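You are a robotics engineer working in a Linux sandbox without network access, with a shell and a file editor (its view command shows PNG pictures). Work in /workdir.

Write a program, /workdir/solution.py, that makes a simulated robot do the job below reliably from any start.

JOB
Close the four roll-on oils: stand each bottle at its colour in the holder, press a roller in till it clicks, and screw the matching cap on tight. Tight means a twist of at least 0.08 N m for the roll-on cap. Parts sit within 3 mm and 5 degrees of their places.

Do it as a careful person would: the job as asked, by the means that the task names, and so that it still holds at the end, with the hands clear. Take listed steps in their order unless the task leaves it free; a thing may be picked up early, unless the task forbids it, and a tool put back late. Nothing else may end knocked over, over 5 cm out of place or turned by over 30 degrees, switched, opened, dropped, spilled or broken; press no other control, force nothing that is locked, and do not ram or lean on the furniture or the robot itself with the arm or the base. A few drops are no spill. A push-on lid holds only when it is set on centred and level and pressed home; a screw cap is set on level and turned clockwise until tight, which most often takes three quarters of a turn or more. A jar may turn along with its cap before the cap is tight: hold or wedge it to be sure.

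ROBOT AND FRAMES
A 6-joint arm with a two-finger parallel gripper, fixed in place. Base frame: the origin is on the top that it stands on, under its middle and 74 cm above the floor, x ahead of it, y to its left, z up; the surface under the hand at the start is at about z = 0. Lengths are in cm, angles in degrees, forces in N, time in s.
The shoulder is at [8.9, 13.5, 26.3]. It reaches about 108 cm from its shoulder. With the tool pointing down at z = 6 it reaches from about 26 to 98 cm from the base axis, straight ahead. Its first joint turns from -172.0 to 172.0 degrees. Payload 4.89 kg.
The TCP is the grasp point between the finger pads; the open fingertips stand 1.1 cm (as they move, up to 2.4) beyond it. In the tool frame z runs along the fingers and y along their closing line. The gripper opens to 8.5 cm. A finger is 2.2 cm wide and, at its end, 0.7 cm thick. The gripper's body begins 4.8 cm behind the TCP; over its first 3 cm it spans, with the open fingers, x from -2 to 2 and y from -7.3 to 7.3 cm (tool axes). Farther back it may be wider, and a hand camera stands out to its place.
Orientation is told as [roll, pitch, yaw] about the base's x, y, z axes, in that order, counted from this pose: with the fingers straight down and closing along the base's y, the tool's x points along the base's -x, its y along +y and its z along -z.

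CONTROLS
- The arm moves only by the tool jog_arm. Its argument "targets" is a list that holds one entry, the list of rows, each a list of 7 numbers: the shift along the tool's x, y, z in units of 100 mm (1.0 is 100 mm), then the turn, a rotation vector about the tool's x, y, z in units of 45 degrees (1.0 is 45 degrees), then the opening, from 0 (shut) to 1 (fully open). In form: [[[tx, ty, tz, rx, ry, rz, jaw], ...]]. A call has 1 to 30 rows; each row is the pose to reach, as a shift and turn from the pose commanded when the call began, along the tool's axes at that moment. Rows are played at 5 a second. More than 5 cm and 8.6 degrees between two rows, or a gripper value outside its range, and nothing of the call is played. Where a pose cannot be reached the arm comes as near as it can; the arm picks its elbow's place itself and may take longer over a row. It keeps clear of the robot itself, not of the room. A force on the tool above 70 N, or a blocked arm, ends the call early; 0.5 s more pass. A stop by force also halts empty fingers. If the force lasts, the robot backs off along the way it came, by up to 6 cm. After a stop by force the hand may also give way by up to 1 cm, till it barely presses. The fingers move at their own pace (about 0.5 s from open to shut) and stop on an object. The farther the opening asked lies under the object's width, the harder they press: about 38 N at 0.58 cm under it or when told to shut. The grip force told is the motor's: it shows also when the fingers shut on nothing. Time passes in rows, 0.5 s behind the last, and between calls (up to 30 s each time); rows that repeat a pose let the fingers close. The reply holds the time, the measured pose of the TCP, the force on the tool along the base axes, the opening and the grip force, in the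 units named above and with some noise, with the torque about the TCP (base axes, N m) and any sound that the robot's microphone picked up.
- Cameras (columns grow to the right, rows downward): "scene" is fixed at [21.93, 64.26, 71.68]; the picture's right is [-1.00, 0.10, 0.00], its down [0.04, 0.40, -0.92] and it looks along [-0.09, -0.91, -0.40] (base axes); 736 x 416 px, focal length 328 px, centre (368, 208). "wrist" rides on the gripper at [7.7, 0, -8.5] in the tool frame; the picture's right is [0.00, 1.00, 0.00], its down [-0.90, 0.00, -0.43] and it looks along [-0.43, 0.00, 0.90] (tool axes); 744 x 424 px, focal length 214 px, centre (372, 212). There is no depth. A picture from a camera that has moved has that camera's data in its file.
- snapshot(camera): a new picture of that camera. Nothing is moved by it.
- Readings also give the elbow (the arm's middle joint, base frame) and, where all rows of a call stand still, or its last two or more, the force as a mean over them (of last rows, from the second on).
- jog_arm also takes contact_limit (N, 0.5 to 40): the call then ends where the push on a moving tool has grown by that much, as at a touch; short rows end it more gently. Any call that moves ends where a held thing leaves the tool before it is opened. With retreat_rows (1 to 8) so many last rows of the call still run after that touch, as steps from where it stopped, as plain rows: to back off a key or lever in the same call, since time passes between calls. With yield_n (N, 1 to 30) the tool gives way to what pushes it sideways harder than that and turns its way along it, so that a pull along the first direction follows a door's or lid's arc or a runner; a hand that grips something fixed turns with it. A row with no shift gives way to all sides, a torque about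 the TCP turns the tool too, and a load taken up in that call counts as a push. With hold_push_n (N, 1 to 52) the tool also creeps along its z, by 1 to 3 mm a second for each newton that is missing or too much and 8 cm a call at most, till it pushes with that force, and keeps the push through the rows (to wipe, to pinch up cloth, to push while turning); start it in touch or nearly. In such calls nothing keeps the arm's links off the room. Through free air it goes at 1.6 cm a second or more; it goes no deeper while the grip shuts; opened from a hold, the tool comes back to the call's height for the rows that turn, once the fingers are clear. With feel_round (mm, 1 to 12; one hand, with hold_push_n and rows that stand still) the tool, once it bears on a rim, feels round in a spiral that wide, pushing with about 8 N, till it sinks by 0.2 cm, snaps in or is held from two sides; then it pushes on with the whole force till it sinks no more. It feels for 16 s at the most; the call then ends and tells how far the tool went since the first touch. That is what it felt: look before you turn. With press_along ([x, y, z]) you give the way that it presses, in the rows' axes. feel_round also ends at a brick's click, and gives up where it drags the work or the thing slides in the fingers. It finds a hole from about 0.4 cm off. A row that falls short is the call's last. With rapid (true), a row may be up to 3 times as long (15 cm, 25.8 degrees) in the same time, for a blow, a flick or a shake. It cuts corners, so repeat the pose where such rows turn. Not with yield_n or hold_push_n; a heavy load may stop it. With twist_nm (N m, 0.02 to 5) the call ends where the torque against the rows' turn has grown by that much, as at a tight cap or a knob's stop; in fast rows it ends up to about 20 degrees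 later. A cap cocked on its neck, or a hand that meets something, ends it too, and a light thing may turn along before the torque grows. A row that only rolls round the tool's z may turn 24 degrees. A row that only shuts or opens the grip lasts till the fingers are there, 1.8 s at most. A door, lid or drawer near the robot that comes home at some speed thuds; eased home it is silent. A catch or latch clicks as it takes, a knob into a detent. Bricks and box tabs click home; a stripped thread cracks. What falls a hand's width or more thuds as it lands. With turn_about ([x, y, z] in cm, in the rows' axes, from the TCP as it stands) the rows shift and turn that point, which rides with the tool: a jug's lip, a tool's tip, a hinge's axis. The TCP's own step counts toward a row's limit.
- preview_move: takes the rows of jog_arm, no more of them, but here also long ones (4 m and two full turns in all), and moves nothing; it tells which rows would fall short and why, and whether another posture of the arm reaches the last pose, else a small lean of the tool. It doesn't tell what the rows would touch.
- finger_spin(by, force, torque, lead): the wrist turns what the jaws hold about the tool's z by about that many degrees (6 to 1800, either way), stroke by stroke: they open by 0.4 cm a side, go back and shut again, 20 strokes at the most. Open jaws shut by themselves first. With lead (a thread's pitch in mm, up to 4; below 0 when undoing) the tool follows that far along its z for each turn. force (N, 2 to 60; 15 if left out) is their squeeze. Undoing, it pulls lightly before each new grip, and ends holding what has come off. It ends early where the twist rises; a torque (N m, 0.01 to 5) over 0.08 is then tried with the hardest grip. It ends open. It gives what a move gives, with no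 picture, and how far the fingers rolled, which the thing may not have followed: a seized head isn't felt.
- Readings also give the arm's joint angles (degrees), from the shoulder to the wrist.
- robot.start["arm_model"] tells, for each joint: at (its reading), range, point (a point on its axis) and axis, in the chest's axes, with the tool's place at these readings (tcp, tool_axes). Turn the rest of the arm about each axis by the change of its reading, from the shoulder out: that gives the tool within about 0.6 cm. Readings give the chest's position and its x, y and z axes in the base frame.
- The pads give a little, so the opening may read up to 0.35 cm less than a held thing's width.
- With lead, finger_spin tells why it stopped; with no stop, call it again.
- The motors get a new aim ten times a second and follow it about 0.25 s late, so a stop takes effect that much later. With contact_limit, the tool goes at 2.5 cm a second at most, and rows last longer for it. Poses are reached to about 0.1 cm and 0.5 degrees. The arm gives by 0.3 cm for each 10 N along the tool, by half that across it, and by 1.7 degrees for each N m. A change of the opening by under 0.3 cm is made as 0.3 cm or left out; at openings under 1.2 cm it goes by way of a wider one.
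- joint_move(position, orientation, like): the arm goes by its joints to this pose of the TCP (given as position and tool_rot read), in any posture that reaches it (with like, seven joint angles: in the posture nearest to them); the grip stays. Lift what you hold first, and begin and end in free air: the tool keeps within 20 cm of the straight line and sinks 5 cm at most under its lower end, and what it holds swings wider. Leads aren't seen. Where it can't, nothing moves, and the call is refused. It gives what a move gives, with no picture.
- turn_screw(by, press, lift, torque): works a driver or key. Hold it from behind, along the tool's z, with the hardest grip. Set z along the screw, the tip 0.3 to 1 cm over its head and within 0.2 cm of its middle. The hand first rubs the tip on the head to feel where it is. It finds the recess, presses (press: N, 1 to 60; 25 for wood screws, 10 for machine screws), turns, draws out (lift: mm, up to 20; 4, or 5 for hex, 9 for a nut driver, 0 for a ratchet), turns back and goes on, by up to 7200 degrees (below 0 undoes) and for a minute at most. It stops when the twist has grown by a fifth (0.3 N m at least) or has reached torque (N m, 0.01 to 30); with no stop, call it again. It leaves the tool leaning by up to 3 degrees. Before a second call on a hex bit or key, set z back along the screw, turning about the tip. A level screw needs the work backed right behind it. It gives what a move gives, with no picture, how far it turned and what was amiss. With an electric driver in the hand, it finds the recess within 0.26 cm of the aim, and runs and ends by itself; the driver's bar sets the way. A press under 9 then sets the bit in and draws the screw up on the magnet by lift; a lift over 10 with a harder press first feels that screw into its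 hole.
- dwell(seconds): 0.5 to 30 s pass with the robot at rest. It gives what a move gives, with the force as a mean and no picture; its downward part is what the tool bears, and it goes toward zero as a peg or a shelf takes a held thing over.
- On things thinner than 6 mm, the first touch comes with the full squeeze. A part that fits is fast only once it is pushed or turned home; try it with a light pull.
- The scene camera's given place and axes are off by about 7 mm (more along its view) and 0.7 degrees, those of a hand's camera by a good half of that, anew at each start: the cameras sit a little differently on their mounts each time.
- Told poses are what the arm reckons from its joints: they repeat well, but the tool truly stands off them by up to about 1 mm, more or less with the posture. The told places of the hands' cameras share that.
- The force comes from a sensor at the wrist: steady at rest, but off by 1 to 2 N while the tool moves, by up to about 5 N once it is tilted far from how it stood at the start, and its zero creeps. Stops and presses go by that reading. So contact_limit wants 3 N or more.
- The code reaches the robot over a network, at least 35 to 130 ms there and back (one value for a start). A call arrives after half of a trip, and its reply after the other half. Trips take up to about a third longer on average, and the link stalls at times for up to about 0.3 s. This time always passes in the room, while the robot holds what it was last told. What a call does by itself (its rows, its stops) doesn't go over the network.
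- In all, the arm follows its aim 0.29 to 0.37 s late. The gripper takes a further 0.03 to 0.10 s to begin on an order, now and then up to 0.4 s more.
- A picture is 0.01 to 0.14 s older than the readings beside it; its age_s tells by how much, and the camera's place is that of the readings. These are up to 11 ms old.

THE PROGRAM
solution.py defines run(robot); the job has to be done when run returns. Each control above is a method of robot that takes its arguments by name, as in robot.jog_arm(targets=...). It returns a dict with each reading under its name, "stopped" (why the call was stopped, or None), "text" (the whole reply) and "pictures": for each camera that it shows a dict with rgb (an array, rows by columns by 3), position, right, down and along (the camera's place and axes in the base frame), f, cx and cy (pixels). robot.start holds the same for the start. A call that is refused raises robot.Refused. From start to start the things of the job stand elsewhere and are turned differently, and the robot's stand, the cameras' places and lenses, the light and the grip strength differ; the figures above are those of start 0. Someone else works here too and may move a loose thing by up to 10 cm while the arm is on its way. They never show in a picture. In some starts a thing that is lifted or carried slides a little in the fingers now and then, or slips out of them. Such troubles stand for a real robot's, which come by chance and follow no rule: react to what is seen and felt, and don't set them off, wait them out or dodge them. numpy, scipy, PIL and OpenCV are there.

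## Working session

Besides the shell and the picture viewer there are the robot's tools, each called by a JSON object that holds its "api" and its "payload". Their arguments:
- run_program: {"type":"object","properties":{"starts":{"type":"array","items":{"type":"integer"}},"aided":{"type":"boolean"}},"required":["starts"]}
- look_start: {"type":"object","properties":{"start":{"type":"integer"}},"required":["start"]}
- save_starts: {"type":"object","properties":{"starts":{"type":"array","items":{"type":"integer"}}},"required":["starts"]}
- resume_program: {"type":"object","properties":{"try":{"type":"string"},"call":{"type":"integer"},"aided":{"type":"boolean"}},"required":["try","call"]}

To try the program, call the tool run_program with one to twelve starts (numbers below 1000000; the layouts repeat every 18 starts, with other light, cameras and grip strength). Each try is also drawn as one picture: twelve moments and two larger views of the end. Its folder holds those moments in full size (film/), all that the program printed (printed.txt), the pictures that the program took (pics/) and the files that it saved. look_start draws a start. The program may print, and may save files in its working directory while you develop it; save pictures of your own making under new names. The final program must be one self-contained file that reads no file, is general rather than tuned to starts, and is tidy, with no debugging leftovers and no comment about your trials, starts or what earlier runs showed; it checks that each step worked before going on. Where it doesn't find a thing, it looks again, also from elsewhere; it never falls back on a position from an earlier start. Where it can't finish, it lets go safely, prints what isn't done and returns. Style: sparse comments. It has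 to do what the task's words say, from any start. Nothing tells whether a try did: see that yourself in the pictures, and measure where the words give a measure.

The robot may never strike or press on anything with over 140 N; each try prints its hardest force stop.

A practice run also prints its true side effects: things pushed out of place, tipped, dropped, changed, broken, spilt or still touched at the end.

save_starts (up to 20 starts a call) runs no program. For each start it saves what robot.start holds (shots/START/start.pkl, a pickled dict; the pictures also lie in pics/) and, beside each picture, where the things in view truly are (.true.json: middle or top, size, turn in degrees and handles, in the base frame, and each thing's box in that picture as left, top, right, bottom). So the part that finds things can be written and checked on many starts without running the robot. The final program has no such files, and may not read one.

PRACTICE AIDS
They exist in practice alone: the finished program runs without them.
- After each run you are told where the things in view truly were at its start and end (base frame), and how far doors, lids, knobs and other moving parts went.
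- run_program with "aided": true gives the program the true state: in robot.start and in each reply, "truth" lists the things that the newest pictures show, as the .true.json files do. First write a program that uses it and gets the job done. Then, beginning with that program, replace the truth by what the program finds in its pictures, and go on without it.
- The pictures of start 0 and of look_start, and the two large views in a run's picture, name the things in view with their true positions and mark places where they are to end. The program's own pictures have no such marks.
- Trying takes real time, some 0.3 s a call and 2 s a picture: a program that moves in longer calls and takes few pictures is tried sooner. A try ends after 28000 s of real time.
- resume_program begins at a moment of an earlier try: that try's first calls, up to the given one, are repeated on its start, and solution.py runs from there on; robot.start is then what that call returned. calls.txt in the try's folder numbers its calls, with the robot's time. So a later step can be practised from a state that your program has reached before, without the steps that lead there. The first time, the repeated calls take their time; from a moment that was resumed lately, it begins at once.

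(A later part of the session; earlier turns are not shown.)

```bash
cd /workdir && cat src/n_hand.py
```

```text
# ---------------------------------------------------------------- looking, picking and putting

TIP = 2.4                                          # fingertips beyond the TCP, nearly shut
TIP_HEIGHT = {BOTTLE: 3.6, CAP: 1.3, ROLLER: 1.0}  # on a standing part
TIPPING_LEAN = {BOTTLE: 50, CAP: 55, ROLLER: 60}
PLAY = 1.4                                         # how much wider than a part the fingers open


def raised(pose, by):
    return pose + [0, 0, by, 0, 0]


@dataclass
class Grip:
    """A way to take a part: the tool's yaw against the part's, and the fingertips `ahead` of its middle."""
    turned: float = 0.0
    lean: float = 0.0
    play: float = PLAY
    ahead: float = 0.0

    def span(self, part):
        askew = np.radians(self.turned if part.lying else 0.0)
        return float(2 * part.kind.radius * abs(np.cos(askew)) + part.kind.length * abs(np.sin(askew)))

    def gap(self, part):
        return self.span(part) + self.play

    def pose(self, part):
        yaw, slant = part.yaw + self.turned, abs(np.sin(np.radians(self.lean)))
        height = 0.2 + 1.1 * slant if part.lying else TIP_HEIGHT[part.kind] + 0.5 * slant
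        tips = part.centre + (height - part.half_height) * UP + self.ahead * heading(yaw)
        return np.array([*(tips - TIP * tool(yaw, self.lean)[:, 2]), yaw, self.lean])


def tipping_grip(part):
    """The leaning grip from which a part is turned a quarter toward upright, and its tilt after that."""
    if not part.lying:
        return Grip(lean=50), 90.0
    lean = TIPPING_LEAN[part.kind]
    return Grip(lean=lean, ahead=max(0.4 + 1.1 * np.cos(np.radians(lean)) - part.kind.length / 2, -0.6)), 0.0


def in_hand(part, pose):
    """The part as the fingers centre and square it, told from the tool."""
    centre = (part.centre - pose[:3]) @ tool(*pose[3:]) * [1, 0, 1]
    yaw = 90.0 * round(wrap(part.yaw - pose[3]) / 90) if part.lying else 0.0
    return replace(part, centre=centre, yaw=yaw, tilt=part.tilt - pose[4])


def carrying_pose(load, part):
    """The pose that brings the load to where the part is."""
    yaw, lean = part.yaw - load.yaw, part.tilt - load.tilt
    return np.array([*(part.centre - tool(yaw, lean) @ load.centre), yaw, lean])


def resting(part, place, yaw, tilt, level=0.0):
    part = replace(part, yaw=yaw, tilt=tilt)
    return replace(part, centre=at_height(place, level + part.half_height))


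class Hand:
    """Looks, picks and puts, keeping clear of what is on the bench."""

    def __init__(self, arm, bench):
        self.arm = arm
        self.bench = bench
        self.load = None
        self.held_gap = 0.0

    def carried(self):
        arm, load = self.arm, self.load
        return replace(load, centre=arm.position + arm.axes @ load.centre,
                       yaw=load.yaw + arm.yaw, tilt=load.tilt + arm.lean)

    def room(self, pose, gap, boxes, load=None, floor=None):
        """The clearance of the arm and its load at this pose."""
        spheres = self.arm.spheres(pose, gap)
        if spheres is None:
            return -np.inf
        if load:
            reach = load.kind.length / 2 - load.kind.radius
            along = turn([0, 0, load.yaw + pose[3]]) @ turn([0, load.tilt + pose[4], 0]) @ UP
            middles = pose[:3] + tool(*pose[3:]) @ load.centre + np.linspace(-reach, reach, 4)[:, None] * along
            spheres = np.concatenate([spheres, np.column_stack([middles, np.full(4, 1.3 * load.kind.radius)])])
        clearance = self.bench.clearance(spheres, boxes)
        return clearance if floor is None else min(clearance, np.min(spheres[:, 2] - spheres[:, 3]) - floor)

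    def shaft_room(self, pose, gap, boxes, load=None):
        """The clearance all the way down to this pose."""
        return min(self.room(raised(pose, by), gap, boxes, load) for by in (0, 1.5, 4, 8))

    def move(self, *poses, **options):
        stopped = self.arm.follow(poses, **options)
        self.check_grip()
        if stopped or np.linalg.norm(self.arm.position - poses[-1][:3]) > 0.6:
            raise Trouble(f"the arm did not get there ({stopped or 'it fell short'})")

    def lower(self, pose, limit=4.0, step=0.4):
        """Goes down to the pose; tells whether it touched something on the way."""
        stopped = self.arm.follow([pose], step=step, contact_limit=limit)
        self.check_grip()
        return bool(stopped)

    def check_grip(self):
        if self.load and self.arm.gap < self.load.kind.width - 0.5:
            part, self.load = self.carried(), None
            self.bench.last_seen = part.centre
            raise Trouble(f"the {part} slipped out of the fingers")

    def go(self, pose, jaw=None):
        """Rises, crosses as low as is clear and comes down to the pose."""
        arm, boxes = self.arm, self.bench.boxes()
        start, goal = arm.pose(), arm.unwound(pose)
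        gap = max(arm.gap, jaw or 0.0)
        count = int(max(apart(start, goal) / 2.5, np.hypot(*(goal - start)[3:]) / 8)) + 2
        for height in np.arange(min(start[2], goal[2]), 40, 1.0):
            first, last = (raised(p, max(height - p[2], 0)) for p in (start, goal))
            line = np.linspace(first, last, count)
            if all(self.room(p, gap, boxes, self.load, self.bench.tallest_loose()) > 0.9 for p in line):
                break
        else:
            raise Trouble("no clear way for the arm")
        if first[2] > start[2] + 0.2:
            self.move(first, step=2.5)
        arm.jaw = arm.jaw if jaw is None else jaw
        self.move(*([last, goal] if last[2] > goal[2] else [goal]))

    def look_at(self, point, height, turns=(0, 40, -40, 90, -90)):
        """A picture of this place from about this height, or None if the camera can't get there."""
        boxes = self.bench.boxes()
        for rise, turned, ahead in itertools.product((0, 4, 9, 15), turns, (3.0, 8.0, 14.0)):
            yaw = self.arm.swing(point) + turned
            pose = np.array([*at_height(point + (CAMERA_OUT - ahead) * heading(yaw), height + rise), yaw, 0.0])
            if self.room(pose, FULL_GAP, boxes) > 2.5:
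                self.go(pose, FULL_GAP)
                return self.arm.look()
        return None

    def best_grip(self, part, plumb=False):
        """The best way to take the part from above, and its rating; (None, -inf) if there is no room."""
        if part.lying:
            turns = [(side + askew, abs(askew) / 60 + side / 1800) for askew in (0, 15, -15, 30, -30) for side in (0, 180)]
            turns += [(side + askew, 0.7 + abs(askew) / 50) for askew in (0, 15, -15, 30, -30) for side in (90, -90)
                      if part.kind is not BOTTLE]
        elif part.kind is BOTTLE:
            turns = [(t, 0.0) for t in (0, 90, 180, 270)]
        else:
            turns = [(self.arm.swing(part.centre) - part.yaw + t, 0.0) for t in range(-150, 151, 30)]
        boxes, best = self.bench.boxes(part), (None, -np.inf)
        leans = (0,) if plumb else (0, 15, -15, 30, -30)
        for lean, play, (turned, cost) in itertools.product(leans, (PLAY, 0.7), turns):
            grip = Grip(turned, lean, play)
            pose = grip.pose(part)
            cost += abs(lean) / 60 + 0.7 * (PLAY - play) + abs(wrap(pose[3] - self.arm.swing(pose))) / 1500
            if 1.0 - cost > best[1] and (room := self.shaft_room(pose, grip.gap(part), boxes)) > 0.1:
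                best = max(best, (grip, min(room, 1.0) - cost), key=lambda b: b[1])
        return best

    def hover(self, part, grip):
        """Takes the open fingers over the part and looks; gives the part as it lies now, or None if it has gone."""
        bench = self.bench
        pose, gap, boxes = grip.pose(part), grip.gap(part), bench.boxes()
        rise = next((by for by in np.arange(2.0, 12.0, 0.5)
                     if self.room(raised(pose, by), gap, boxes, floor=bench.tallest_loose()) > 0.9), 12.0)
        self.go(raised(pose, rise), gap)
        view = self.arm.look()
        bench.forget(part)
        bench.last_seen = part.centre
        seen = settle([view], fit_part([view], part, reaches=(9, 6)))
        if seen.rating > SURE:
            bench.remember(seen)
        bench.scan([view])
        return seen if seen in bench.parts else None

    def pick(self, part, grip):
        """Takes the part; False if a close look shows that it has to be taken another way."""
        arm = self.arm
        seen = self.hover(part, grip)
        if seen is None or seen.upright != part.upright:
            return False
        if abs(wrap(seen.yaw - part.yaw)) > 90 and abs(grip.lean) < 45:
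            grip = replace(grip, turned=grip.turned + 180)
        pose = arm.unwound(grip.pose(seen))
        if abs(pose[3] - arm.yaw) > 20 or self.shaft_room(pose, grip.gap(seen), self.bench.boxes(seen)) < 0.05:
            return False
        above = np.array([*pose[:2], arm.position[2], *pose[3:]])
        self.move(above)
        if self.lower(pose, limit=6.0, step=0.5) and arm.position[2] > pose[2] + 0.3:
            raise Trouble(f"the fingers met something on their way down to the {seen}")
        self.close_on(seen, grip)
        self.bench.forget(seen)
        self.move(above, step=1.5)
        return True

    def close_on(self, part, grip):
        arm = self.arm
        arm.stay(4, jaw=part.kind.width - 1.0)
        if not part.kind.width - 0.35 < (gap := arm.gap) < grip.span(part) + 0.25:
            arm.stay(2, jaw=grip.gap(part))
            raise Trouble(f"the fingers shut to {gap:.1f} cm instead of on the {part}")
        self.load = in_hand(part, arm.pose())

    def release(self):
        """Opens the fingers and lifts them off the part."""
        arm, part = self.arm, self.carried()
        self.load = None
        arm.stay(3, jaw=arm.gap + PLAY)
        tips = arm.position[2] + TIP * arm.axes[2, 2] - 1.1 * abs(arm.axes[2, 0])
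        self.move(raised(arm.pose(), part.centre[2] + part.half_height + 1.2 - tips), step=1.5)

    def put(self, part):
        """Sets the load down on the table, as this part."""
        pose = carrying_pose(self.load, part)
        self.go(raised(pose, 1.6))
        self.lower(raised(self.arm.unwound(pose), -0.12), limit=3.0, step=0.3)
        self.bench.remember(replace(part, laid=True))
        self.release()

    def tipping_room(self, part, boxes):
        """The clearance for tipping the part up where it lies."""
        grip, tilt = tipping_grip(part)
        pose, gap = grip.pose(part), grip.gap(part)
        if (room := self.room(pose, gap, boxes)) < 0:
            return room
        load = in_hand(part, pose)
        after = carrying_pose(load, resting(part, part.centre, part.yaw, tilt))
        return min(self.shaft_room(pose, gap, boxes), self.shaft_room(after, gap, boxes, load))

    def free_spot(self, tilt):
        """The load as it would rest with this tilt in a place where it is easy to take up again."""
        arm, bench, load = self.arm, self.bench, self.load
        boxes, best = bench.boxes(), (0.3, None)
        grid = [bench.holder.place([x, y, 0]) for x in np.arange(-45, 46, 3.0) for y in np.arange(-12, 40, 3.0)]
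        grid = [p for p in grid if bench.on_table(p, 1.5) and bench.clearance(np.array([[*p, 3.5]]), boxes) > 0]
        options = [(apart(p, arm.position) / 40 + abs(turned) / 60 + max(abs(apart(p, arm.shoulder) - 52) - 8, 0) / 10,
                    p, arm.swing(p) + turned) for p in grid for turned in (0, 25, -25, 50, -50)]
        for _, place, yaw in sorted(options, key=lambda option: option[0]):
            part = resting(load, place, yaw, tilt)
            room = np.inf if part.upright else self.tipping_room(part, boxes)
            if room > best[0]:
                room = min(room, self.shaft_room(carrying_pose(load, part), arm.gap + PLAY, boxes, load))
            best = max(best, (room, part), key=lambda b: b[0])
            if room > 2.0:
                break
        if best[1] is None:
            raise Trouble(f"no free place for the {load}")
        return best[1]
```

```bash
cd /workdir && cat src/o_job.py src/z_run.py src/z_dev.py dev.py
```

```text
# ---------------------------------------------------------------- the job

HIGH = 32.0
MOUTH = {BOTTLE: HOLDER_TOP, ROLLER: 7.6, CAP: 9.2}   # height of a part's foot as it starts to go in
HOME = {BOTTLE: POCKET_FLOOR, ROLLER: 6.9, CAP: 6.3}  # and once it is home
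ENTERED = {BOTTLE: 1.8, ROLLER: 7.3, CAP: 7.3}
CAP_TORQUE = 0.12
THREAD_LEAD = 2.5
ATTEMPTS = 6


def find_holder(arm):
    """Looks for the holder from high up, first where the start's pictures hint at it; gives it and the picture."""
    start = arm.robot.start
    hints = [spot_holder(view) for view in (arm.view(start), View(start["pictures"]["scene"], np.zeros(6)))]
    places = [holder.place([0, 0, 0]) for rating, holder in sorted(hints, key=lambda h: -h[0]) if rating > 0.5]
    places += [arm.shoulder + 48 * heading(angle) for angle in (-35, -70, -100, 0, 35, 70)]
    arm.follow([arm.pose(at_height(arm.position, max(arm.position[2], HIGH)))])
    for place in places:
        for _ in range(3):
            yaw = arm.swing(place)
            pose = np.array([*at_height(place + 3 * heading(yaw), HIGH), yaw, 0.0])
            if arm.spheres(pose, FULL_GAP) is None or arm.follow([pose]):
                break
            view = arm.look()
            rating, holder = spot_holder(view)
            if rating < 0.5:
                break
            if rating > 0.8 and apart(place, holder.place([0, 0, 0])) < 8:
                return holder, view
            place = holder.place([0, 0, 0])
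    raise Trouble("the holder is nowhere to be seen")


class Job:
    def __init__(self, arm, holder):
        self.arm = arm
        self.bench = Bench(holder)
        self.hand = Hand(arm, self.bench)

    def survey(self, overview):
        """Maps the bench, and calibrates the hand camera on the holder."""
        arm, bench, hand = self.arm, self.bench, self.hand
        bench.card = spot_card([overview], bench.holder)
        wide = [hand.look_at(bench.holder.place([x, y, 0]), 22) for x, y in ((22, 6), (-2, 8), (-24, 6))]
        wide = [view for view in wide if view]
        bench.card = spot_card(wide + [overview], bench.holder)
        middle = bench.holder.place([0, 0.5, 0])
        square = wrap(bench.holder.yaw - arm.swing(middle), 90)
        for height in (11.5, 14.0, 17.0):
            close = [hand.look_at(middle, height, (square + t, square + t + 20, square + t - 20)) for t in (90, 0, -90)]
            close = [view for view in close if view]
            holder, mount, misfit = fit_holder(close, bench.holder, np.zeros(6), calibrate=True)
            if misfit < 0.5 and len(close) == 3:
                break
        else:
            raise Trouble("the holder can't be measured")
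        bench.holder, arm.mount = holder, mount
        for view in wide + [overview]:
            view.set_mount(mount)
        bench.card = spot_card(wide + [overview], holder) or bench.card
        bench.block = spot_block(wide + [overview])
        bench.scan(wide)
        self.search(lambda: not bench.missing())
        bench.trodden += [p.centre for p in bench.parts] + list(holder.place(rectangle(0, 0, *HOLDER_HALF, 0)[0]))

    def search(self, found):
        """Looks round, first where something was last seen, until `found` says so."""
        bench, holder = self.bench, self.bench.holder
        looks = []
        if bench.last_seen is not None:
            looks = [(bench.last_seen, 14, 0), (bench.last_seen, 20, 100), (bench.last_seen, 14, -100)]
        looks += [(holder.place([x, y, 0]), 16, turned) for x, y, turned in (
            (30, 0, 0), (15, 15, 0), (-10, 15, 0), (-27, 0, 0), (-10, -7, 60), (10, -7, 60), (42, 12, 0), (42, -10, 0),
            (25, 28, 0), (0, 30, 0), (-25, 22, 0), (-30, -12, -60), (0, -7, -90), (0, 6, 120), (26, -14, -60))]
        for point, height, turned in looks:
            if found():
                return
            if view := self.hand.look_at(point, height, (turned, turned + 40, turned - 40)):
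                bench.scan([view])

    def fetch(self, kind, colour):
        """Takes up the part, upright and from straight above; one that lies is first stood up on the table."""
        arm, bench, hand = self.arm, self.bench, self.hand
        for _ in range(12):
            self.search(lambda: bench.find(kind, colour))
            if not (parts := bench.find(kind, colour)):
                raise Trouble(f"no {kind.name} for the {colour} oil is to be seen")
            part = max(parts, key=self.readiness)
            if part.upright and (grip := hand.best_grip(part, plumb=True)[0]):
                if hand.pick(part, grip):
                    return
            elif self.can_tip(part):
                grip, tilt = tipping_grip(part)
                if hand.pick(part, grip):
                    held = hand.carried()
                    hand.put(resting(held, held.centre, held.yaw, tilt))
            elif grip := hand.best_grip(part)[0]:
                if hand.pick(part, grip):
                    self.set_aside()
            else:
                raise Trouble(f"no room to take the {part}")
        raise Trouble(f"the {kind.name} for the {colour} oil won't stand up")

    def can_tip(self, part):
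        if part.upright or self.bench.level(part.centre) > 0 or not self.bench.on_table(part.centre, 0.0):
            return False
        outward = abs(wrap(part.yaw - self.arm.swing(part.centre))) < 60
        return outward and self.hand.tipping_room(part, self.bench.boxes(part)) > (0.2 if part.laid else 1.5)

    def readiness(self, part):
        return 4 * part.upright + 2 * self.can_tip(part) + max(self.hand.best_grip(part)[1], -9)

    def set_aside(self):
        """Puts the held part down in a free place, in the attitude of rest that is nearest."""
        part = self.hand.carried()
        tilt = min((0.0, part.kind.lying_tilt, 180.0), key=lambda t: abs(t - part.tilt))
        self.hand.put(self.hand.free_spot(tilt))

    def at_home(self, kind, colour, lift=0.0):
        centre = at_height(self.bench.holder.pocket(colour), HOME[kind] + lift + kind.length / 2)
        return Part(kind, "white" if kind is ROLLER else colour, centre, self.bench.holder.yaw)

    def over_pocket(self, pose_at, gap, load=None):
        """Goes to the pose, of those square to the holder, that has most room."""
        boxes = self.bench.boxes()
        poses = [pose_at(self.bench.holder.yaw + turned) for turned in (-90, 0, 180, 90)]
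        self.hand.go(max(poses, key=lambda p: min(self.hand.room(p, gap, boxes, load), 0.5)), None if load else gap)

    def aim(self, view, colour):
        """Where the pocket is in this picture, or the neck of the bottle in it."""
        bench = self.bench
        holder, _, misfit = fit_holder([view], bench.holder, self.arm.mount)
        view.set_mount(self.arm.mount)
        pocket = holder.pocket(colour)
        if misfit > 0.5 or apart(pocket, bench.holder.pocket(colour)) > 0.3:
            pocket = bench.holder.pocket(colour)
        return pocket

    def line_up(self, place, height, yaw):
        """Brings the held part's foot to this height, truly over the place."""
        hand, arm = self.hand, self.arm
        pose = carrying_pose(hand.load, resting(hand.load, place, yaw, 0.0, height))
        if hand.lower(pose):
            return
        for _ in range(3):
            error = at_height(place - hand.carried().foot, 0)
            if np.linalg.norm(error) < 0.025:
                break
            hand.move(arm.pose(arm.position + error))

    def insert(self, colour):
        """Carries the held part to its pocket or bottle and lowers it till it bears."""
        arm, hand, load = self.arm, self.hand, self.hand.load
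        kind = load.kind
        place = self.bench.holder.pocket(colour)
        self.over_pocket(lambda yaw: carrying_pose(load, resting(load, place, yaw, 0.0, MOUTH[kind] + 1.5)), arm.gap, load)
        view = arm.look()
        place = self.aim(view, colour)
        yaw = arm.yaw - wrap(arm.yaw - self.bench.holder.yaw, 90)
        self.line_up(place, MOUTH[kind] + 0.25, yaw)
        if kind is CAP:
            self.line_up(place, 8.0, yaw)
        hand.lower(raised(arm.pose(), HOME[kind] - 0.3 - hand.carried().foot[2]), step=0.3)
        if hand.carried().foot[2] > ENTERED[kind]:
            arm.stay(10, hold_push_n=8, feel_round=3)
            hand.check_grip()
            self.ease_off()
            hand.lower(raised(arm.pose(), HOME[kind] - 0.3 - hand.carried().foot[2]), step=0.3)
        if hand.carried().foot[2] > ENTERED[kind]:
            raise Trouble(f"the {load} does not go in at the {colour} place")

    def ease_off(self):
        self.arm.stay(6, hold_push_n=1.5)

    def press_roller(self):
        arm = self.arm
        arm.sounds = ""
        for force in (28, 40):
            arm.stay(8, hold_push_n=force)
            if clicked := any(word in arm.sounds for word in ("snap", "click")):
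                break
        self.ease_off()
        self.hand.release()
        if not clicked:
            raise Trouble("the roller did not click")

    def screw_cap(self):
        arm, hand = self.arm, self.hand
        arm.stay(5, hold_push_n=4)
        hand.load = None
        for _ in range(3):
            reply = arm.note(arm.robot.finger_spin(by=540, force=15, torque=CAP_TORQUE, lead=THREAD_LEAD))
            if reply["stopped"]:
                break
        arm.jaw = max(arm.gap, 3.4)
        hand.move(raised(arm.pose(), 3.5), step=1.5)
        if "torque" not in str(reply["stopped"]):
            raise Trouble(f"the cap did not come tight ({reply['stopped']})")

    def sits(self, kind, colour):
        """The part as a close look shows it at its place in the holder, or None."""
        part = self.at_home(kind, colour)
        height = HOME[kind] + kind.length + 1.8 + TIP
        self.over_pocket(lambda yaw: np.array([*at_height(part.centre, height), yaw, 0.0]), 4.0)
        view = self.arm.look()
        seen = rated([view], fit_part([view], part, "z", reaches=(8, 5, 3, 2)))
        return seen if seen.rating > 0.4 else None

    def fit(self, kind, colour):
        self.fetch(kind, colour)
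        self.insert(colour)
        if kind is BOTTLE:
            self.hand.release()
        elif kind is ROLLER:
            self.press_roller()
        else:
            self.screw_cap()
        seen = self.sits(kind, colour)
        if seen is None or abs(seen.foot[2] - HOME[kind]) > 0.4:
            raise Trouble(f"the {kind.name} of the {colour} oil does not sit right")
        self.bench.done[kind].add(colour)

    def recover(self):
        """Gets the hand clear and empty."""
        arm, hand = self.arm, self.hand
        if not hand.load:
            arm.stay(2, jaw=max(arm.jaw, 3.0))
        hand.move(raised(arm.pose(), max(13.0 - arm.position[2], 4.0)), step=1.5)
        if hand.load:
            self.set_aside()

    def work(self):
        bench = self.bench
        for kind, before in ((BOTTLE, None), (ROLLER, BOTTLE), (CAP, ROLLER)):
            tries = {colour: 0 for colour in COLOURS if before is None or colour in bench.done[before]}
            while left := [c for c in tries if c not in bench.done[kind] and tries[c] < ATTEMPTS]:
                ease = {c: max(map(self.readiness, bench.find(kind, c)), default=-9) for c in left}
                colour = max(left, key=lambda c: ease[c] - tries[c])
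                tries[colour] += 1
                try:
                    self.fit(kind, colour)
                except (Trouble, self.arm.robot.Refused) as trouble:
                    print(f"Trying again: {trouble}.")
                    self.recover()
        self.hand.move(raised(self.arm.pose(), 8.0))


def run(robot):
    arm = Arm(robot)
    holder, overview = find_holder(arm)
    job = Job(arm, holder)
    job.survey(overview)
    job.work()
    print({kind.name: sorted(done) for kind, done in job.bench.done.items()})
import pickle, time, traceback
KIND={'roll-on bottle':BOTTLE,'roll-on cap':CAP,'roller fitment':ROLLER}
DEV = dict(truth=[], shots=[], depth=0, stack=[], job=None, calls=0)
def f2(v): return '[' + ' '.join('%.2f' % x for x in v) + ']'
def desc(p):
    if isinstance(p, Part): return '%s%s y%.0f t%.0f r%.2f' % (p, f2(p.centre), p.yaw, p.tilt, p.rating)
    if isinstance(p, Kind): return p.name
    if isinstance(p, np.ndarray): return f2(p)
    if isinstance(p, View): return 'view'
    if isinstance(p, float): return '%.2f' % p
    if isinstance(p, Grip): return 'Grip(%.0f,%.0f,%.1f)' % (p.turned, p.lean, p.play)
    return str(p)[:60]
def vs_truth(p):
    T = [t for t in DEV['truth'] or [] if KIND.get(t['name']) is p.kind]
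    if not T: return ''
    t = min(T, key=lambda t: np.linalg.norm(t['centre'] - p.centre))
    return ' TRUE-est %s tilt %s' % (f2(t['centre'] - p.centre), t['tilt'])
def log(*a): print('  ' * DEV['depth'] + ' '.join(map(str, a)))
class Proxy:
    def __init__(self, robot): self._r = robot; self.start = robot.start; self.Refused = robot.Refused
    def __getattr__(self, name):
        def call(**kw):
            r = getattr(self._r, name)(**kw); DEV['calls'] += 1
            job = DEV['job']
            if name == 'snapshot':
                DEV['truth'] = r.get('truth'); arm = DEV['arm']
                load = job and job.hand.load
                DEV['shots'].append(dict(call=DEV['calls'], tag='/'.join(DEV['stack']), pic={k: v for k, v in r['pictures'][kw['camera']].items() if k != 'rgb'}, truth=r.get('truth'), mount=arm.mount.copy(),
                    reply={k: v for k, v in arm.reply.items() if k not in ('pictures', 'truth')}, load=load and (load.kind.name, load.colour, load.centre, load.yaw, load.tilt)))
                log('#%d look' % DEV['calls'], ('held ' + desc(job.hand.carried()) + vs_truth(job.hand.carried())) if load else '')
            elif r['stopped'] or r.get('heard') or name != 'jog_arm' or 'hold_push_n' in kw:
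                extra = [l for l in r['text'].split('\n') if not l.startswith(('time_s', 'position', 'tool_rot', 'ft_f', 'wrist_t', 'finger_', 'joint', 'elbow', 'chest', 'stopped'))]
                log('#%d' % DEV['calls'], name, {k: v for k, v in kw.items() if k != 'targets'}, r['position'], r['ft_force'], r['finger_gap'], str(r['stopped'])[:70], extra)
            return r
        return call
def trace(cls, name):
    fn = getattr(cls, name)
    def wrapped(self, *a, **k):
        log('>', name, *[desc(x) for x in a if not callable(x)]); DEV['depth'] += 1; DEV['stack'].append(name)
        try:
            r = fn(self, *a, **k)
            if r is not None and not isinstance(r, View): log('=', desc(r) + (vs_truth(r) if isinstance(r, Part) else ''))
            hand = DEV['job'].hand
            if name in ('line_up', 'insert') and hand.load: log('foot', f2(hand.carried().foot), 'lean %.2f' % hand.arm.lean)
            if name == 'close_on': log('gap', hand.arm.gap, 'force', hand.arm.reply['finger_force'], 'load', desc(hand.load))
            return r
        finally: DEV['depth'] -= 1; DEV['stack'].pop()
    setattr(cls, name, wrapped)
for n in 'survey fit insert aim line_up press_roller screw_cap sits recover set_aside'.split(): trace(Job, n)
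for n in 'hover pick close_on put look_at'.split(): trace(Hand, n)
def run(robot):
    robot = Proxy(robot); t0 = time.process_time()
    DEV['arm'] = arm = Arm(robot); job = None
    try:
        holder, overview = find_holder(arm)
        DEV['job'] = job = Job(arm, holder)
        job.survey(overview); b = job.bench
        print(b.holder, f2(arm.mount), b.card, b.block)
        for p in b.parts: print(desc(p))
        job.work()
    except Exception: traceback.print_exc(file=__import__('sys').stdout)
    pickle.dump(dict(shots=DEV['shots'], holder=job and (job.bench.holder.x, job.bench.holder.y, job.bench.holder.yaw, job.bench.holder.colours)), open('shots.pkl', 'wb'))
    print('END', job and {kind.name: len(done) for kind, done in job.bench.done.items()}, 'time', arm.reply['time_s'], 'cpu %.0f' % (time.process_time() - t0), 'calls', DEV['calls'], 'pics', len(DEV['shots']))
from core import *
import pickle,os,time
np.set_printoptions(suppress=True,linewidth=200,precision=2)
KIND={'roll-on bottle':BOTTLE,'roll-on cap':CAP,'roller fitment':ROLLER}
def mkview(s,m):
    r=s['reply']; R=Rotation.from_euler('xyz',r['tool_rot'],degrees=True).as_matrix()@TOOL_DOWN
    return View(s['pic'],m,tip_corners(np.array(r['position']),R,r['finger_gap']))
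def load(st,run='003'):
    D=pickle.load(open(f'runs/{run}_start{st}/shots.pkl','rb'))
    fn=f'tmp/cal_{run}_{st}.pkl'
    if not os.path.exists(fn):
        V=[mkview(s,np.zeros(6)) for s in D['shots'] if s['tag'] in('calib','confirm')]
        h,m,e=fit_holder(V,Holder(*D['holder']),np.zeros(6),True)
        pickle.dump(((h.x,h.y,h.yaw,h.colours),m,e),open(fn,'wb'))
    h,m,e=pickle.load(open(fn,'rb'))
    for s in D['shots']: s['view']=mkview(s,m)
    return D,Holder(*h),m
def colour_of(v,c):
    px=v.project(np.array([c]))
    return max(COLOURS,key=lambda k:sample(v.map(k),px)[0])
def overlay(v,part,k=6,r=None,size=240,extra=None):
    _,px,n=outline(v,part,2.5); c=np.round((px.max(0)+px.min(0))/2).astype(int)
    r=r or int(np.abs(px-c).max()+6)
    im=cv2.copyMakeBorder(np.clip(v.rgb,0,255).astype(np.uint8)[:,:,::-1],200,200,200,200,0)
    c=np.clip(c,-100,v.size+100); r=min(r,99)
    crop=cv2.resize(im[c[1]-r+200:c[1]+r+200,c[0]-r+200:c[0]+r+200],(size,size),interpolation=cv2.INTER_CUBIC)
    k=size/(2*r)
    for p in px: cv2.circle(crop,tuple(np.round(((p-c+r+0.5)*k-0.5)).astype(int)),1,(0,255,255) if part.kind is not ROLLER else (0,0,255),-1)
    if extra: cv2.putText(crop,extra,(3,12),0,0.45,(255,255,0),1)
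    return crop
def sheet(ims,cols,fn='tmp/a.png'):
    ims=list(ims)
    while len(ims)%cols: ims.append(ims[0]*0)
    cv2.imwrite(fn,np.vstack([np.hstack(ims[i:i+cols]) for i in range(0,len(ims),cols)]))
def truth_part(t,v):
    k=KIND[t['name']]; c=np.array(t['centre'],float)
    return Part(k,'white' if k is ROLLER else colour_of(v,c),c,t['yaw'],t['tilt'])
import glob
from PIL import Image
def loadrun(d):
    D=pickle.load(open(f'runs/{d}/shots.pkl','rb')); F=sorted(glob.glob(f'runs/{d}/pics/*_wrist.png'),key=lambda f:int(os.path.basename(f).split('_')[0]))
    F=F[len(F)-len(D['shots']):]
    for s,f in zip(D['shots'],F): s['file']=f
    return (Holder(*D['holder']) if D['holder'] else None),{s['call']:s for s in D['shots']}
def V(s):
    if 'view' not in s:
        s['pic']['rgb']=np.array(Image.open(s['file']))[:,:,:3]; s['view']=mkview(s,s['mount'])
    return s['view']
def crop(s,box=(272,130,472,330),size=300,text=None):
    V(s); im=cv2.resize(s['pic']['rgb'][box[1]:box[3],box[0]:box[2],::-1],(size,size*(box[3]-box[1])//(box[2]-box[0])),interpolation=cv2.INTER_CUBIC).copy()
    cv2.putText(im,text or '%d %s'%(s['call'],s['tag'][-22:]),(3,14),0,.45,(255,255,0),1); return im
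```

```bash
cd /workdir && ls runs && cat runs/006_start0/printed.txt | cut -c1-260 | sed -n 1,140p
```

```text
002_start12
003_start11
003_start13
003_start16
003_start17
003_start2
003_start7
004_start1
005_start1
006_start0
006_start1
007_start1
008_start0
009_start1
#3 look 
> survey view
  > look_at [67.22 -17.68 0.00] 22
    #5 look 
  > look_at [43.23 -15.53 0.00] 22
    #7 look 
  > look_at [21.22 -17.39 0.00] 22
    #9 look 
  > look_at [45.18 -23.04 0.00] 11.50 (np.float64(47.27003366716116), np.float64(67.27003366716116
    #11 look 
  > look_at [45.18 -23.04 0.00] 11.50 (np.float64(-42.72996633283884), np.float64(-22.729966332838
    #13 look 
  > look_at [45.18 -23.04 0.00] 11.50 (np.float64(-132.72996633283884), np.float64(-112.7299663328
    #15 look 
Holder(x=np.float64(44.97926861832327), y=np.float64(-23.621430331105866), yaw=np.float64(-0.10887521255640756), colours=('orange', 'green', 'pink', 'purple')) [-0.33 0.34 -0.81 0.11 0.25 -0.31] (array([ 43.50751204, -40.33199716,   0.        ]), np.float64(-0
orange bottle[65.88 -22.23 3.50] y84 t0 r0.92
green bottle[55.45 -15.76 3.50] y53 t0 r0.80
pink bottle[54.42 -30.87 3.50] y35 t0 r0.93
purple bottle[73.00 -23.36 3.50] y2 t0 r0.80
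orange cap[46.89 -4.56 1.20] y0 t90 r0.90
green cap[48.48 -14.94 1.20] y72 t90 r0.92
pink cap[55.04 -7.27 1.20] y80 t90 r0.86
purple cap[40.77 -8.53 1.20] y29 t90 r0.88
roller[40.84 -3.12 1.10] y0 t0 r0.60
roller[32.00 -17.18 0.75] y417 t97 r0.91
roller[37.70 -34.98 0.75] y164 t97 r0.95
roller[34.60 -4.51 0.75] y49 t97 r0.74
> fit bottle green
  > pick green bottle[55.45 -15.76 3.50] y53 t0 r0.80 Grip(270,0,1.4)
    > hover green bottle[55.45 -15.76 3.50] y53 t0 r0.80 Grip(270,0,1.4)
      #17 look 
      = green bottle[55.40 -15.72 3.50] y53 t0 r0.96 TRUE-est [0.00 0.12 0.00] tilt 0
    > close_on green bottle[55.40 -15.72 3.50] y53 t0 r0.96 Grip(270,0,1.4)
      gap 2.39 force 33.3 load green bottle[0.01 -0.00 2.50] y0 t-0 r0.96
    = True
  > insert green
    #24 look held green bottle[41.94 -24.12 8.03] y-90 t-0 r0.96 TRUE-est [-0.04 0.12 -0.03] tilt 0
    > aim view green
      = [41.86 -24.14 0.00]
    > line_up [41.86 -24.14 0.00] 3.25 -90.11
      foot [41.86 -24.19 3.27] lean 0.30
    #29 jog_arm {'contact_limit': 4.0} [41.87, -24.2, 8.86] [-0.2, -0.1, -0.8] 2.39 stopped in row 4: the force on the tool changed by as much as was aske []
    #30 jog_arm {'hold_push_n': 8, 'feel_round': 3} [41.96, -24.01, 6.63] [-0.7, -1.4, 0.9] 2.39 stopped in row 10: it sank and bears again, or is held from two sides; ['mean force: [-0.21, 1.09, 5.38]', 'the tool went since the first touch: [0.07, 0.18, 0.02]
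    #31 jog_arm {'hold_push_n': 1.5} [41.96, -24.02, 6.63] [-0.9, -0.1, 2.8] 2.39 None ['mean force: [-0.56, -0.67, 1.21]']
    #32 jog_arm {'contact_limit': 4.0} [41.96, -24.02, 6.63] [-0.3, -0.4, 1.0] 2.39 stopped in row 3: the force on the tool changed by as much as was aske []
    foot [41.96 -24.10 0.63] lean -0.80
  > sits bottle green
    #36 look 
    = green bottle[41.88 -24.12 4.19] y-0 t0 r0.66 TRUE-est [0.02 0.12 -0.09] tilt 0
> fit bottle pink
  > pick pink bottle[54.42 -30.87 3.50] y35 t0 r0.93 Grip(270,0,1.4)
    > hover pink bottle[54.42 -30.87 3.50] y35 t0 r0.93 Grip(270,0,1.4)
      #38 look 
      = pink bottle[54.46 -30.83 3.50] y34 t0 r0.93 TRUE-est [0.04 0.13 0.00] tilt 0
    > close_on pink bottle[54.46 -30.83 3.50] y34 t0 r0.93 Grip(270,0,1.4)
      gap 2.39 force 34.1 load pink bottle[-0.07 -0.00 2.53] y0 t0 r0.93
    = True
  > insert pink
    #45 look held pink bottle[48.10 -24.14 8.04] y-90 t0 r0.93 TRUE-est [0.00 0.04 -0.04] tilt 0
    > aim view pink
      = [48.04 -24.12 0.00]
    > line_up [48.04 -24.12 0.00] 3.25 -90.11
      foot [48.05 -24.12 3.22] lean 0.10
    #47 jog_arm {'contact_limit': 4.0} [48.05, -24.06, 6.65] [-0.2, 0.1, 0.8] 2.39 stopped in row 11: the force on the tool changed by as much as was ask []
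    foot [48.06 -24.13 0.62] lean 0.00
  > sits bottle pink
    #51 look 
    = pink bottle[48.08 -24.13 4.13] y-0 t0 r0.48 TRUE-est [0.02 0.13 -0.03] tilt 0
> fit bottle orange
  > pick orange bottle[65.88 -22.23 3.50] y84 t0 r0.92 Grip(270,0,1.4)
    > hover orange bottle[65.88 -22.23 3.50] y84 t0 r0.92 Grip(270,0,1.4)
      #53 look 
      = orange bottle[65.87 -22.16 3.50] y83 t0 r0.93 TRUE-est [0.03 0.16 0.00] tilt 0
    > close_on orange bottle[65.87 -22.16 3.50] y83 t0 r0.93 Grip(270,0,1.4)
      gap 2.39 force 33.8 load orange bottle[0.04 0.00 2.53] y0 t0 r0.93
    = True
  > insert orange
    #60 look held orange bottle[35.72 -24.04 8.05] y-90 t0 r0.93 TRUE-est [-0.02 -0.06 0.05] tilt 0
    > aim view orange
      = [35.67 -24.14 0.00]
    > line_up [35.67 -24.14 0.00] 3.25 -90.11
      foot [35.63 -24.15 3.21] lean -0.00
    #65 jog_arm {'contact_limit': 4.0} [35.66, -24.12, 8.86] [0.4, 0.7, -0.8] 2.39 stopped in row 4: the force on the tool changed by as much as was aske []
    #66 jog_arm {'hold_push_n': 8, 'feel_round': 3} [35.61, -24.06, 6.63] [1.5, 0.3, 0.9] 2.39 stopped in row 10: it sank and bears again, or is held from two sides; ['mean force: [0.02, 1.8, 5.99]', 'the tool went since the first touch: [-0.05, 0.06, 0.01]']
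    #67 jog_arm {'hold_push_n': 1.5} [35.62, -24.06, 6.63] [1.2, 0.0, 0.6] 2.39 None ['mean force: [1.27, 0.17, 0.58]']
    #68 jog_arm {'contact_limit': 4.0} [35.65, -24.06, 6.62] [0.3, -0.2, 0.5] 2.39 stopped in row 3: the force on the tool changed by as much as was aske []
    foot [35.65 -24.04 0.59] lean -0.30
  > sits bottle orange
    #72 look 
    = orange bottle[35.68 -24.10 4.26] y-0 t0 r0.60 TRUE-est [0.02 0.10 -0.16] tilt 0
> fit bottle purple
  > pick purple bottle[73.00 -23.36 3.50] y2 t0 r0.80 Grip(0,0,1.4)
    > hover purple bottle[73.00 -23.36 3.50] y2 t0 r0.80 Grip(0,0,1.4)
      #74 look 
      = purple bottle[72.95 -23.27 3.50] y2 t0 r0.90 TRUE-est [0.05 0.17 0.00] tilt 0
    > close_on purple bottle[72.95 -23.27 3.50] y2 t0 r0.90 Grip(0,0,1.4)
      gap 2.39 force 33.4 load purple bottle[-0.01 0.00 2.51] y0 t0 r0.90
    = True
  > insert purple
    #81 look held purple bottle[54.27 -24.07 7.96] y-90 t-0 r0.90 TRUE-est [0.03 -0.03 0.04] tilt 0
    > aim view purple
      = [54.23 -24.11 0.00]
    > line_up [54.23 -24.11 0.00] 3.25 -90.11
      foot [54.20 -24.07 3.21] lean 0.20
    #86 jog_arm {'contact_limit': 4.0} [54.25, -24.01, 8.84] [0.3, 2.0, -0.4] 2.39 stopped in row 4: the force on the tool changed by as much as was aske []
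    #87 jog_arm {'hold_push_n': 8, 'feel_round': 3} [54.34, -23.98, 6.62] [-0.4, 0.5, 1.4] 2.39 stopped in row 10: it sank and bears again, or is held from two sides; ['mean force: [-0.01, 1.6, 3.19]', 'the tool went since the first touch: [0.13, 0.07, -2.27]'
    #88 jog_arm {'hold_push_n': 1.5} [54.34, -23.98, 6.62] [0.0, 0.3, 0.7] 2.39 None ['mean force: [-0.19, 0.28, 0.91]']
    #89 jog_arm {'contact_limit': 4.0} [54.34, -23.98, 6.61] [-0.2, 0.1, 1.3] 2.39 stopped in row 3: the force on the tool changed by as much as was aske []
    foot [54.35 -24.00 0.60] lean -0.10
  > sits bottle purple
    #93 look 
    = purple bottle[54.28 -24.14 4.23] y-0 t0 r0.60 TRUE-est [0.02 0.14 -0.13] tilt 0
> fit roller orange
  > pick roller[40.84 -3.12 1.10] y0 t0 r0.60 Grip(-28,0,1.4)
    > hover roller[40.84 -3.12 1.10] y0 t0 r0.60 Grip(-28,0,1.4)
      #95 look 
    = False
  > pick roller[34.60 -4.51 0.75] y49 t97 r0.74 Grip(0,0,1.4)
    > hover roller[34.60 -4.51 0.75] y49 t97 r0.74 Grip(0,0,1.4)
      #97 look 
      = roller[34.56 -4.50 0.75] y49 t97 r0.84 TRUE-est [0.04 0.20 -0.05] tilt 97
    > close_on roller[34.56 -4.50 0.75] y49 t97 r0.84 Grip(0,0,1.4)
      gap 1.56 force 37.4 load roller[-0.00 -0.00 1.80] y0 t97 r0.84
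    = True
  > set_aside
    > put roller[57.00 -14.64 0.75] y-6 t97 r0.84
  > pick roller[57.00 -14.64 0.75] y-6 t97 r0.84 Grip(0,60,1.4)
    > hover roller[57.00 -14.64 0.75] y-6 t97 r0.84 Grip(0,60,1.4)
      #109 look 
      = roller[57.15 -14.66 0.75] y-9 t97 r0.91 TRUE-est [-0.05 0.16 0.05] tilt 97
    > close_on roller[57.15 -14.66 0.75] y-9 t97 r0.91 Grip(0,60,1.4)
      gap 1.37 force 31.1 load roller[-0.38 -0.00 2.49] y0 t37 r0.91
    = True
  > put roller[57.07 -14.69 1.10] y-9 t0 r0.91
    #116 jog_arm {'contact_limit': 3.0} [55.33, -14.41, 3.01] [1.3, -0.8, 0.6] 1.37 stopped in row 7: the force on the tool changed by as much as was aske []
  > pick roller[57.07 -14.69 1.10] y-9 t0 r0.91 Grip(-22,0,1.4)
    > hover roller[57.07 -14.69 1.10] y-9 t0 r0.91 Grip(-22,0,1.4)
      #121 look 
      = roller[56.96 -14.69 1.10] y-9 t0 r0.98 TRUE-est [0.04 0.09 0.00] tilt 0
    > close_on roller[56.96 -14.69 1.10] y-9 t0 r0.98 Grip(-22,0,1.4)
```

```bash
cd /workdir && cat t14.py t15.py t16.py t12.py layouts.py; ls runs/006_start0 runs/006_start0/film
```

```text
from dev import *
import re,core
class R: pass
r=R(); r.start=pickle.load(open('shots/0/start.pkl','rb')); arm=Arm(r)
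out=pickle.load(open('runs/008_start0/prev.pkl','rb'))
b=Bench(None); rows=[]
for pose,t in out:
    m=re.match(r'would fall short: row ([\d, ]+)',t); bad=bool(m) and '6' in m.group(1)
    if 'joint' in t[:60] or (m and int(m.group(1)[0])<5): continue
    middle, swing, link, roll = arm.wrist(pose)
    end = middle + 10 * link - 12.7 * heading(swing + 90); o = (end - arm.shoulder) @ heading(swing); up=end[2]-26.3
    S=arm.spheres(pose,8.5)
    if S is None: continue
    L=S[-11:]; fore=np.concatenate([np.linspace(L[4,:3],L[-1,:3],30),L[:5,:3]])
    rows.append(dict(bad=bad,span=np.hypot(o,up),out=o,swing=swing,fore=fore,stand=b.clearance(S,np.array([STAND])),pose=pose,t=t,S=S))
print(len(rows),sum(r['bad'] for r in rows))
Q=[r for r in rows if r['span']>17 and r['stand']>1]
best=[]
for x in np.arange(-16,-3,.5):
  for y in np.arange(-26,-10,.5):
    d=np.array([np.hypot(r['fore'][:,0]-x,r['fore'][:,1]-y).min() for r in Q]); B=np.array([r['bad'] for r in Q])
    for th in np.arange(6,14,.5): best.append((((d<th)!=B).sum(),x,y,th))
best.sort(); print(best[:8]); _,x,y,th=best[0]
for r in rows:
    d=np.hypot(r['fore'][:,0]-x,r['fore'][:,1]-y).min(); pred=d<th or r['span']<15 or r['stand']<0
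    if pred!=r['bad']: print(r['bad'],'mast %.1f span %.1f out %.1f stand %.1f swing %.0f'%(d,r['span'],r['out'],r['stand'],r['swing']),r['pose'].round(0),r['t'][60:100] if r['bad'] else '')
from dev import *
def faces(v,q):
    for end in(-1,1):
        face = np.array([0, 0, end * CAP.length / 2]); sight = v.position - q.place(face); facing = end * unit(sight) @ q.axes[:, 2]; size = facing * v.f / np.linalg.norm(sight)
        if size<2.5: continue
        g=np.linspace(-1.5,1.5,120); X,Y=np.meshgrid(g,g); P=q.place(np.stack([Y,X,0*X],-1)+face); px=v.project(P)
        if not v.shows(px[20:100,20:100]).all(): continue
        angles = np.linspace(0, 2 * np.pi, 24, endpoint=False); ring = np.column_stack([np.cos(angles), np.sin(angles), 0 * angles])
        L=v.map('white'); rim,hole=(sample(L,v.project(q.place(ring*r+face))) for r in(1.02,0.62))
        c=np.log(rim/hole); inner=np.concatenate([sample(L,v.project(q.place(ring*r+face))) for r in(0.25,0.5,0.7)])
        im=np.clip(sample(v.rgb,px),0,255).astype(np.uint8)[:,:,::-1].copy()
        cv2.putText(im,'s%.1f c%.2f'%(size,np.percentile(c,70)),(2,12),0,.42,(255,255,0)); cv2.putText(im,'d%.2f u%.2f'%(np.percentile(inner,15)/np.median(rim),np.log(np.percentile(inner,90)/np.percentile(inner,10))),(2,115),0,.42,(255,255,0))
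        yield im
if __name__=='__main__':
    import sys; ims=[]
    for d in sys.argv[1:]:
        h,S=loadrun(d)
        for c,s in S.items():
            if 'hover' in s['tag']:
                v=V(s); b=Bench(h); b.scan([v])
                for p in b.find(CAP):
                    if p.lying: ims+=faces(v,p)
    sheet(ims,14); print(len(ims))
from dev import *
import sys
K={k.name:k for k in (BOTTLE,CAP,ROLLER)}
def held(s):
    n,c,ce,yaw,tilt=s['load']; r=s['reply']; R=Rotation.from_euler('xyz',r['tool_rot'],degrees=True).as_matrix()@TOOL_DOWN
    Y=bearing(R[:,1])-90
    return Part(K[n],c,np.array(r['position'])+R@ce,Y+yaw,tilt),R
if __name__=='__main__':
  ims=[]
  for d in sys.argv[1:]:
    h,S=loadrun(d)
    for c,s in S.items():
        if 'insert' in s['tag'] and s['load']:
            v=V(s); p,R=held(s); o=[]
            for free in('xy','xyz','xyzt'):
                q=rated([v],fit_part([v],p,free)); o.append('%s r%.2f t%.1f'%((q.centre-p.centre)@R,q.rating,q.tilt))
                if free=='xy': ims.append(overlay(v,q,size=200,extra=str(c)))
            T=[t for t in s['truth'] or [] if KIND.get(t['name']) is p.kind]
            t=min(T,key=lambda t:np.linalg.norm(t['centre']-p.centre)) if T else None
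            print(d,c,p,*o,'| true',t and ((t['centre']-p.centre)@R,t['tilt']))
  sheet(ims,7)
from layouts import *
class R: pass
for st in range(18):
    if st==9: continue
    T,h,s=layout(st)
    if st==4: h.x+=6.2
    r=R(); r.start=s; arm=Arm(r); job=Job(arm,h); b=job.bench; hand=job.hand
    L=[t for t in T if 'leaf' in t['name']]
    if L: b.card=(at_height(L[0]['centre'],0)+turn([0,0,L[0]['yaw']])@[0,-9.65,0],wrap(L[0]['yaw']-180))
    else: b.card=spot_card([arm.view(s),View(s['pictures']['scene'],np.zeros(6))],h)
    for t in T:
        if t['name'] in KIND:
            k=KIND[t['name']]; b.parts.append(Part(k,COLOURS[len(b.find(k))%4] if k is not ROLLER else 'white',np.array(t['centre'],float),t['yaw'],t['tilt']))
        elif 'leaf' not in t['name']: b.block=(*t['centre'][:2],t['yaw'],5.5,5.5,1.8)
    b.trodden += [p.centre for p in b.parts] + list(h.place(rectangle(0, 0, *HOLDER_HALF, 0)[0]))
    o=['%.1f'%hand.best_grip(p,True)[1] for p in b.find(BOTTLE)]
    for p in b.find(BOTTLE): b.forget(p)
    b.done[BOTTLE]=set(COLOURS); b.done[ROLLER]=set(COLOURS[:3])
    t0=time.time()
    for p in b.parts:
        rs=[]
        for y in range(0,180,15):
            p.yaw=y; rs.append(hand.best_grip(p)[1])
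        if min(rs)<-0.3: o.append('\n     %s %s %s'%(p.kind.name,p.centre,np.round(rs,1)))
    t1=time.time()
    for k in (ROLLER,CAP):
      for sgn in (1,-1):
        p=replace(b.find(k)[0],yaw=0,tilt=k.lying_tilt); arm.position=p.centre; hand.load=in_hand(p,Grip(0 if sgn>0 else 180).pose(p))
        try: arm.gap=k.width; q=hand.free_spot(k.lying_tilt); pl,y=q.centre,q.yaw; o.append('| %s %.0f'%(pl[:2].round(),wrap(y-arm.swing(pl))))
        except Trouble as e: o.append(str(e))
    print(st,'card' if b.card else 'NOCARD',*o,'t %.1f %.1f'%(t1-t0,time.time()-t1))
from dev import *
import json,glob
def layout(st):
    T={}
    for f in sorted(glob.glob(f'shots/{st}/pics/*.true.json')):
        d=json.load(open(f)); L=d.get('things',d)
        for t in L: T[(t['name'],tuple(t['centre']))]=t
    for f in glob.glob(f'runs/003_start{st}/shots.pkl'):
        for t in pickle.load(open(f,'rb'))['things']:
            if not any(k[0]==t['name'] and apart(k[1],t['centre'])<6 for k in T): T[(t['name'],tuple(t['centre']))]=t
    s=pickle.load(open(f'shots/{st}/start.pkl','rb'))
    r,h=max([spot_holder(View(s['pictures'][c],np.zeros(6))) for c in('wrist','scene')],key=lambda c:c[0])
    return list(T.values()),h,s
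if __name__=='__main__':
    ims=[]
    for st in range(18):
        if st==9: continue
        T,h,s=layout(st); k=3
        im=np.full((330,330,3),40,np.uint8); P=lambda p:(int((p[0]+5)*k),int((25-p[1])*k))
        def box(x,y,yaw,a,b,c):
            pts=[P(np.array([x,y,0])+turn([0,0,yaw])@[i*a,j*b,0]) for i,j in((1,1),(1,-1),(-1,-1),(-1,1))]; cv2.polylines(im,[np.array(pts)],True,c,1)
        box(*STAND[:5],(120,120,120))
        if h: box(h.x,h.y,h.yaw,12.5,3.5,(255,255,255))
        for t in T:
            c=t['centre']
            if t['name'] in KIND: cv2.circle(im,P(c),4 if 'roller' not in t['name'] else 2,{'roll-on bottle':(0,0,255),'roll-on cap':(0,255,0),'roller fitment':(255,255,255)}[t['name']],-1)
            elif 'leaf' in t['name']: box(c[0],c[1],t['yaw'],21,9.6,(0,255,255))
            else: box(c[0],c[1],t['yaw'],t['size'][0]/2,t['size'][1]/2,(255,128,0))
        cv2.drawMarker(im,P(s['position']),(255,0,255),0,8); cv2.putText(im,str(st),(300,20),0,.5,(255,255,0),1)
        cv2.rectangle(im,(0,0),(329,329),(90,90,90)); ims.append(im)
    sheet(ims,5)
runs/006_start0:
calls.txt
film
film.png
pics
printed.txt
shots.pkl
solution.py

runs/006_start0/film:
00_0s.png
01_29s.png
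02_69s.png
03_95s.png
04_133s.png
05_189s.png
06_235s.png
07_334s.png
08_414s.png
09_513s.png
10_768s.png
11_813s.png
```

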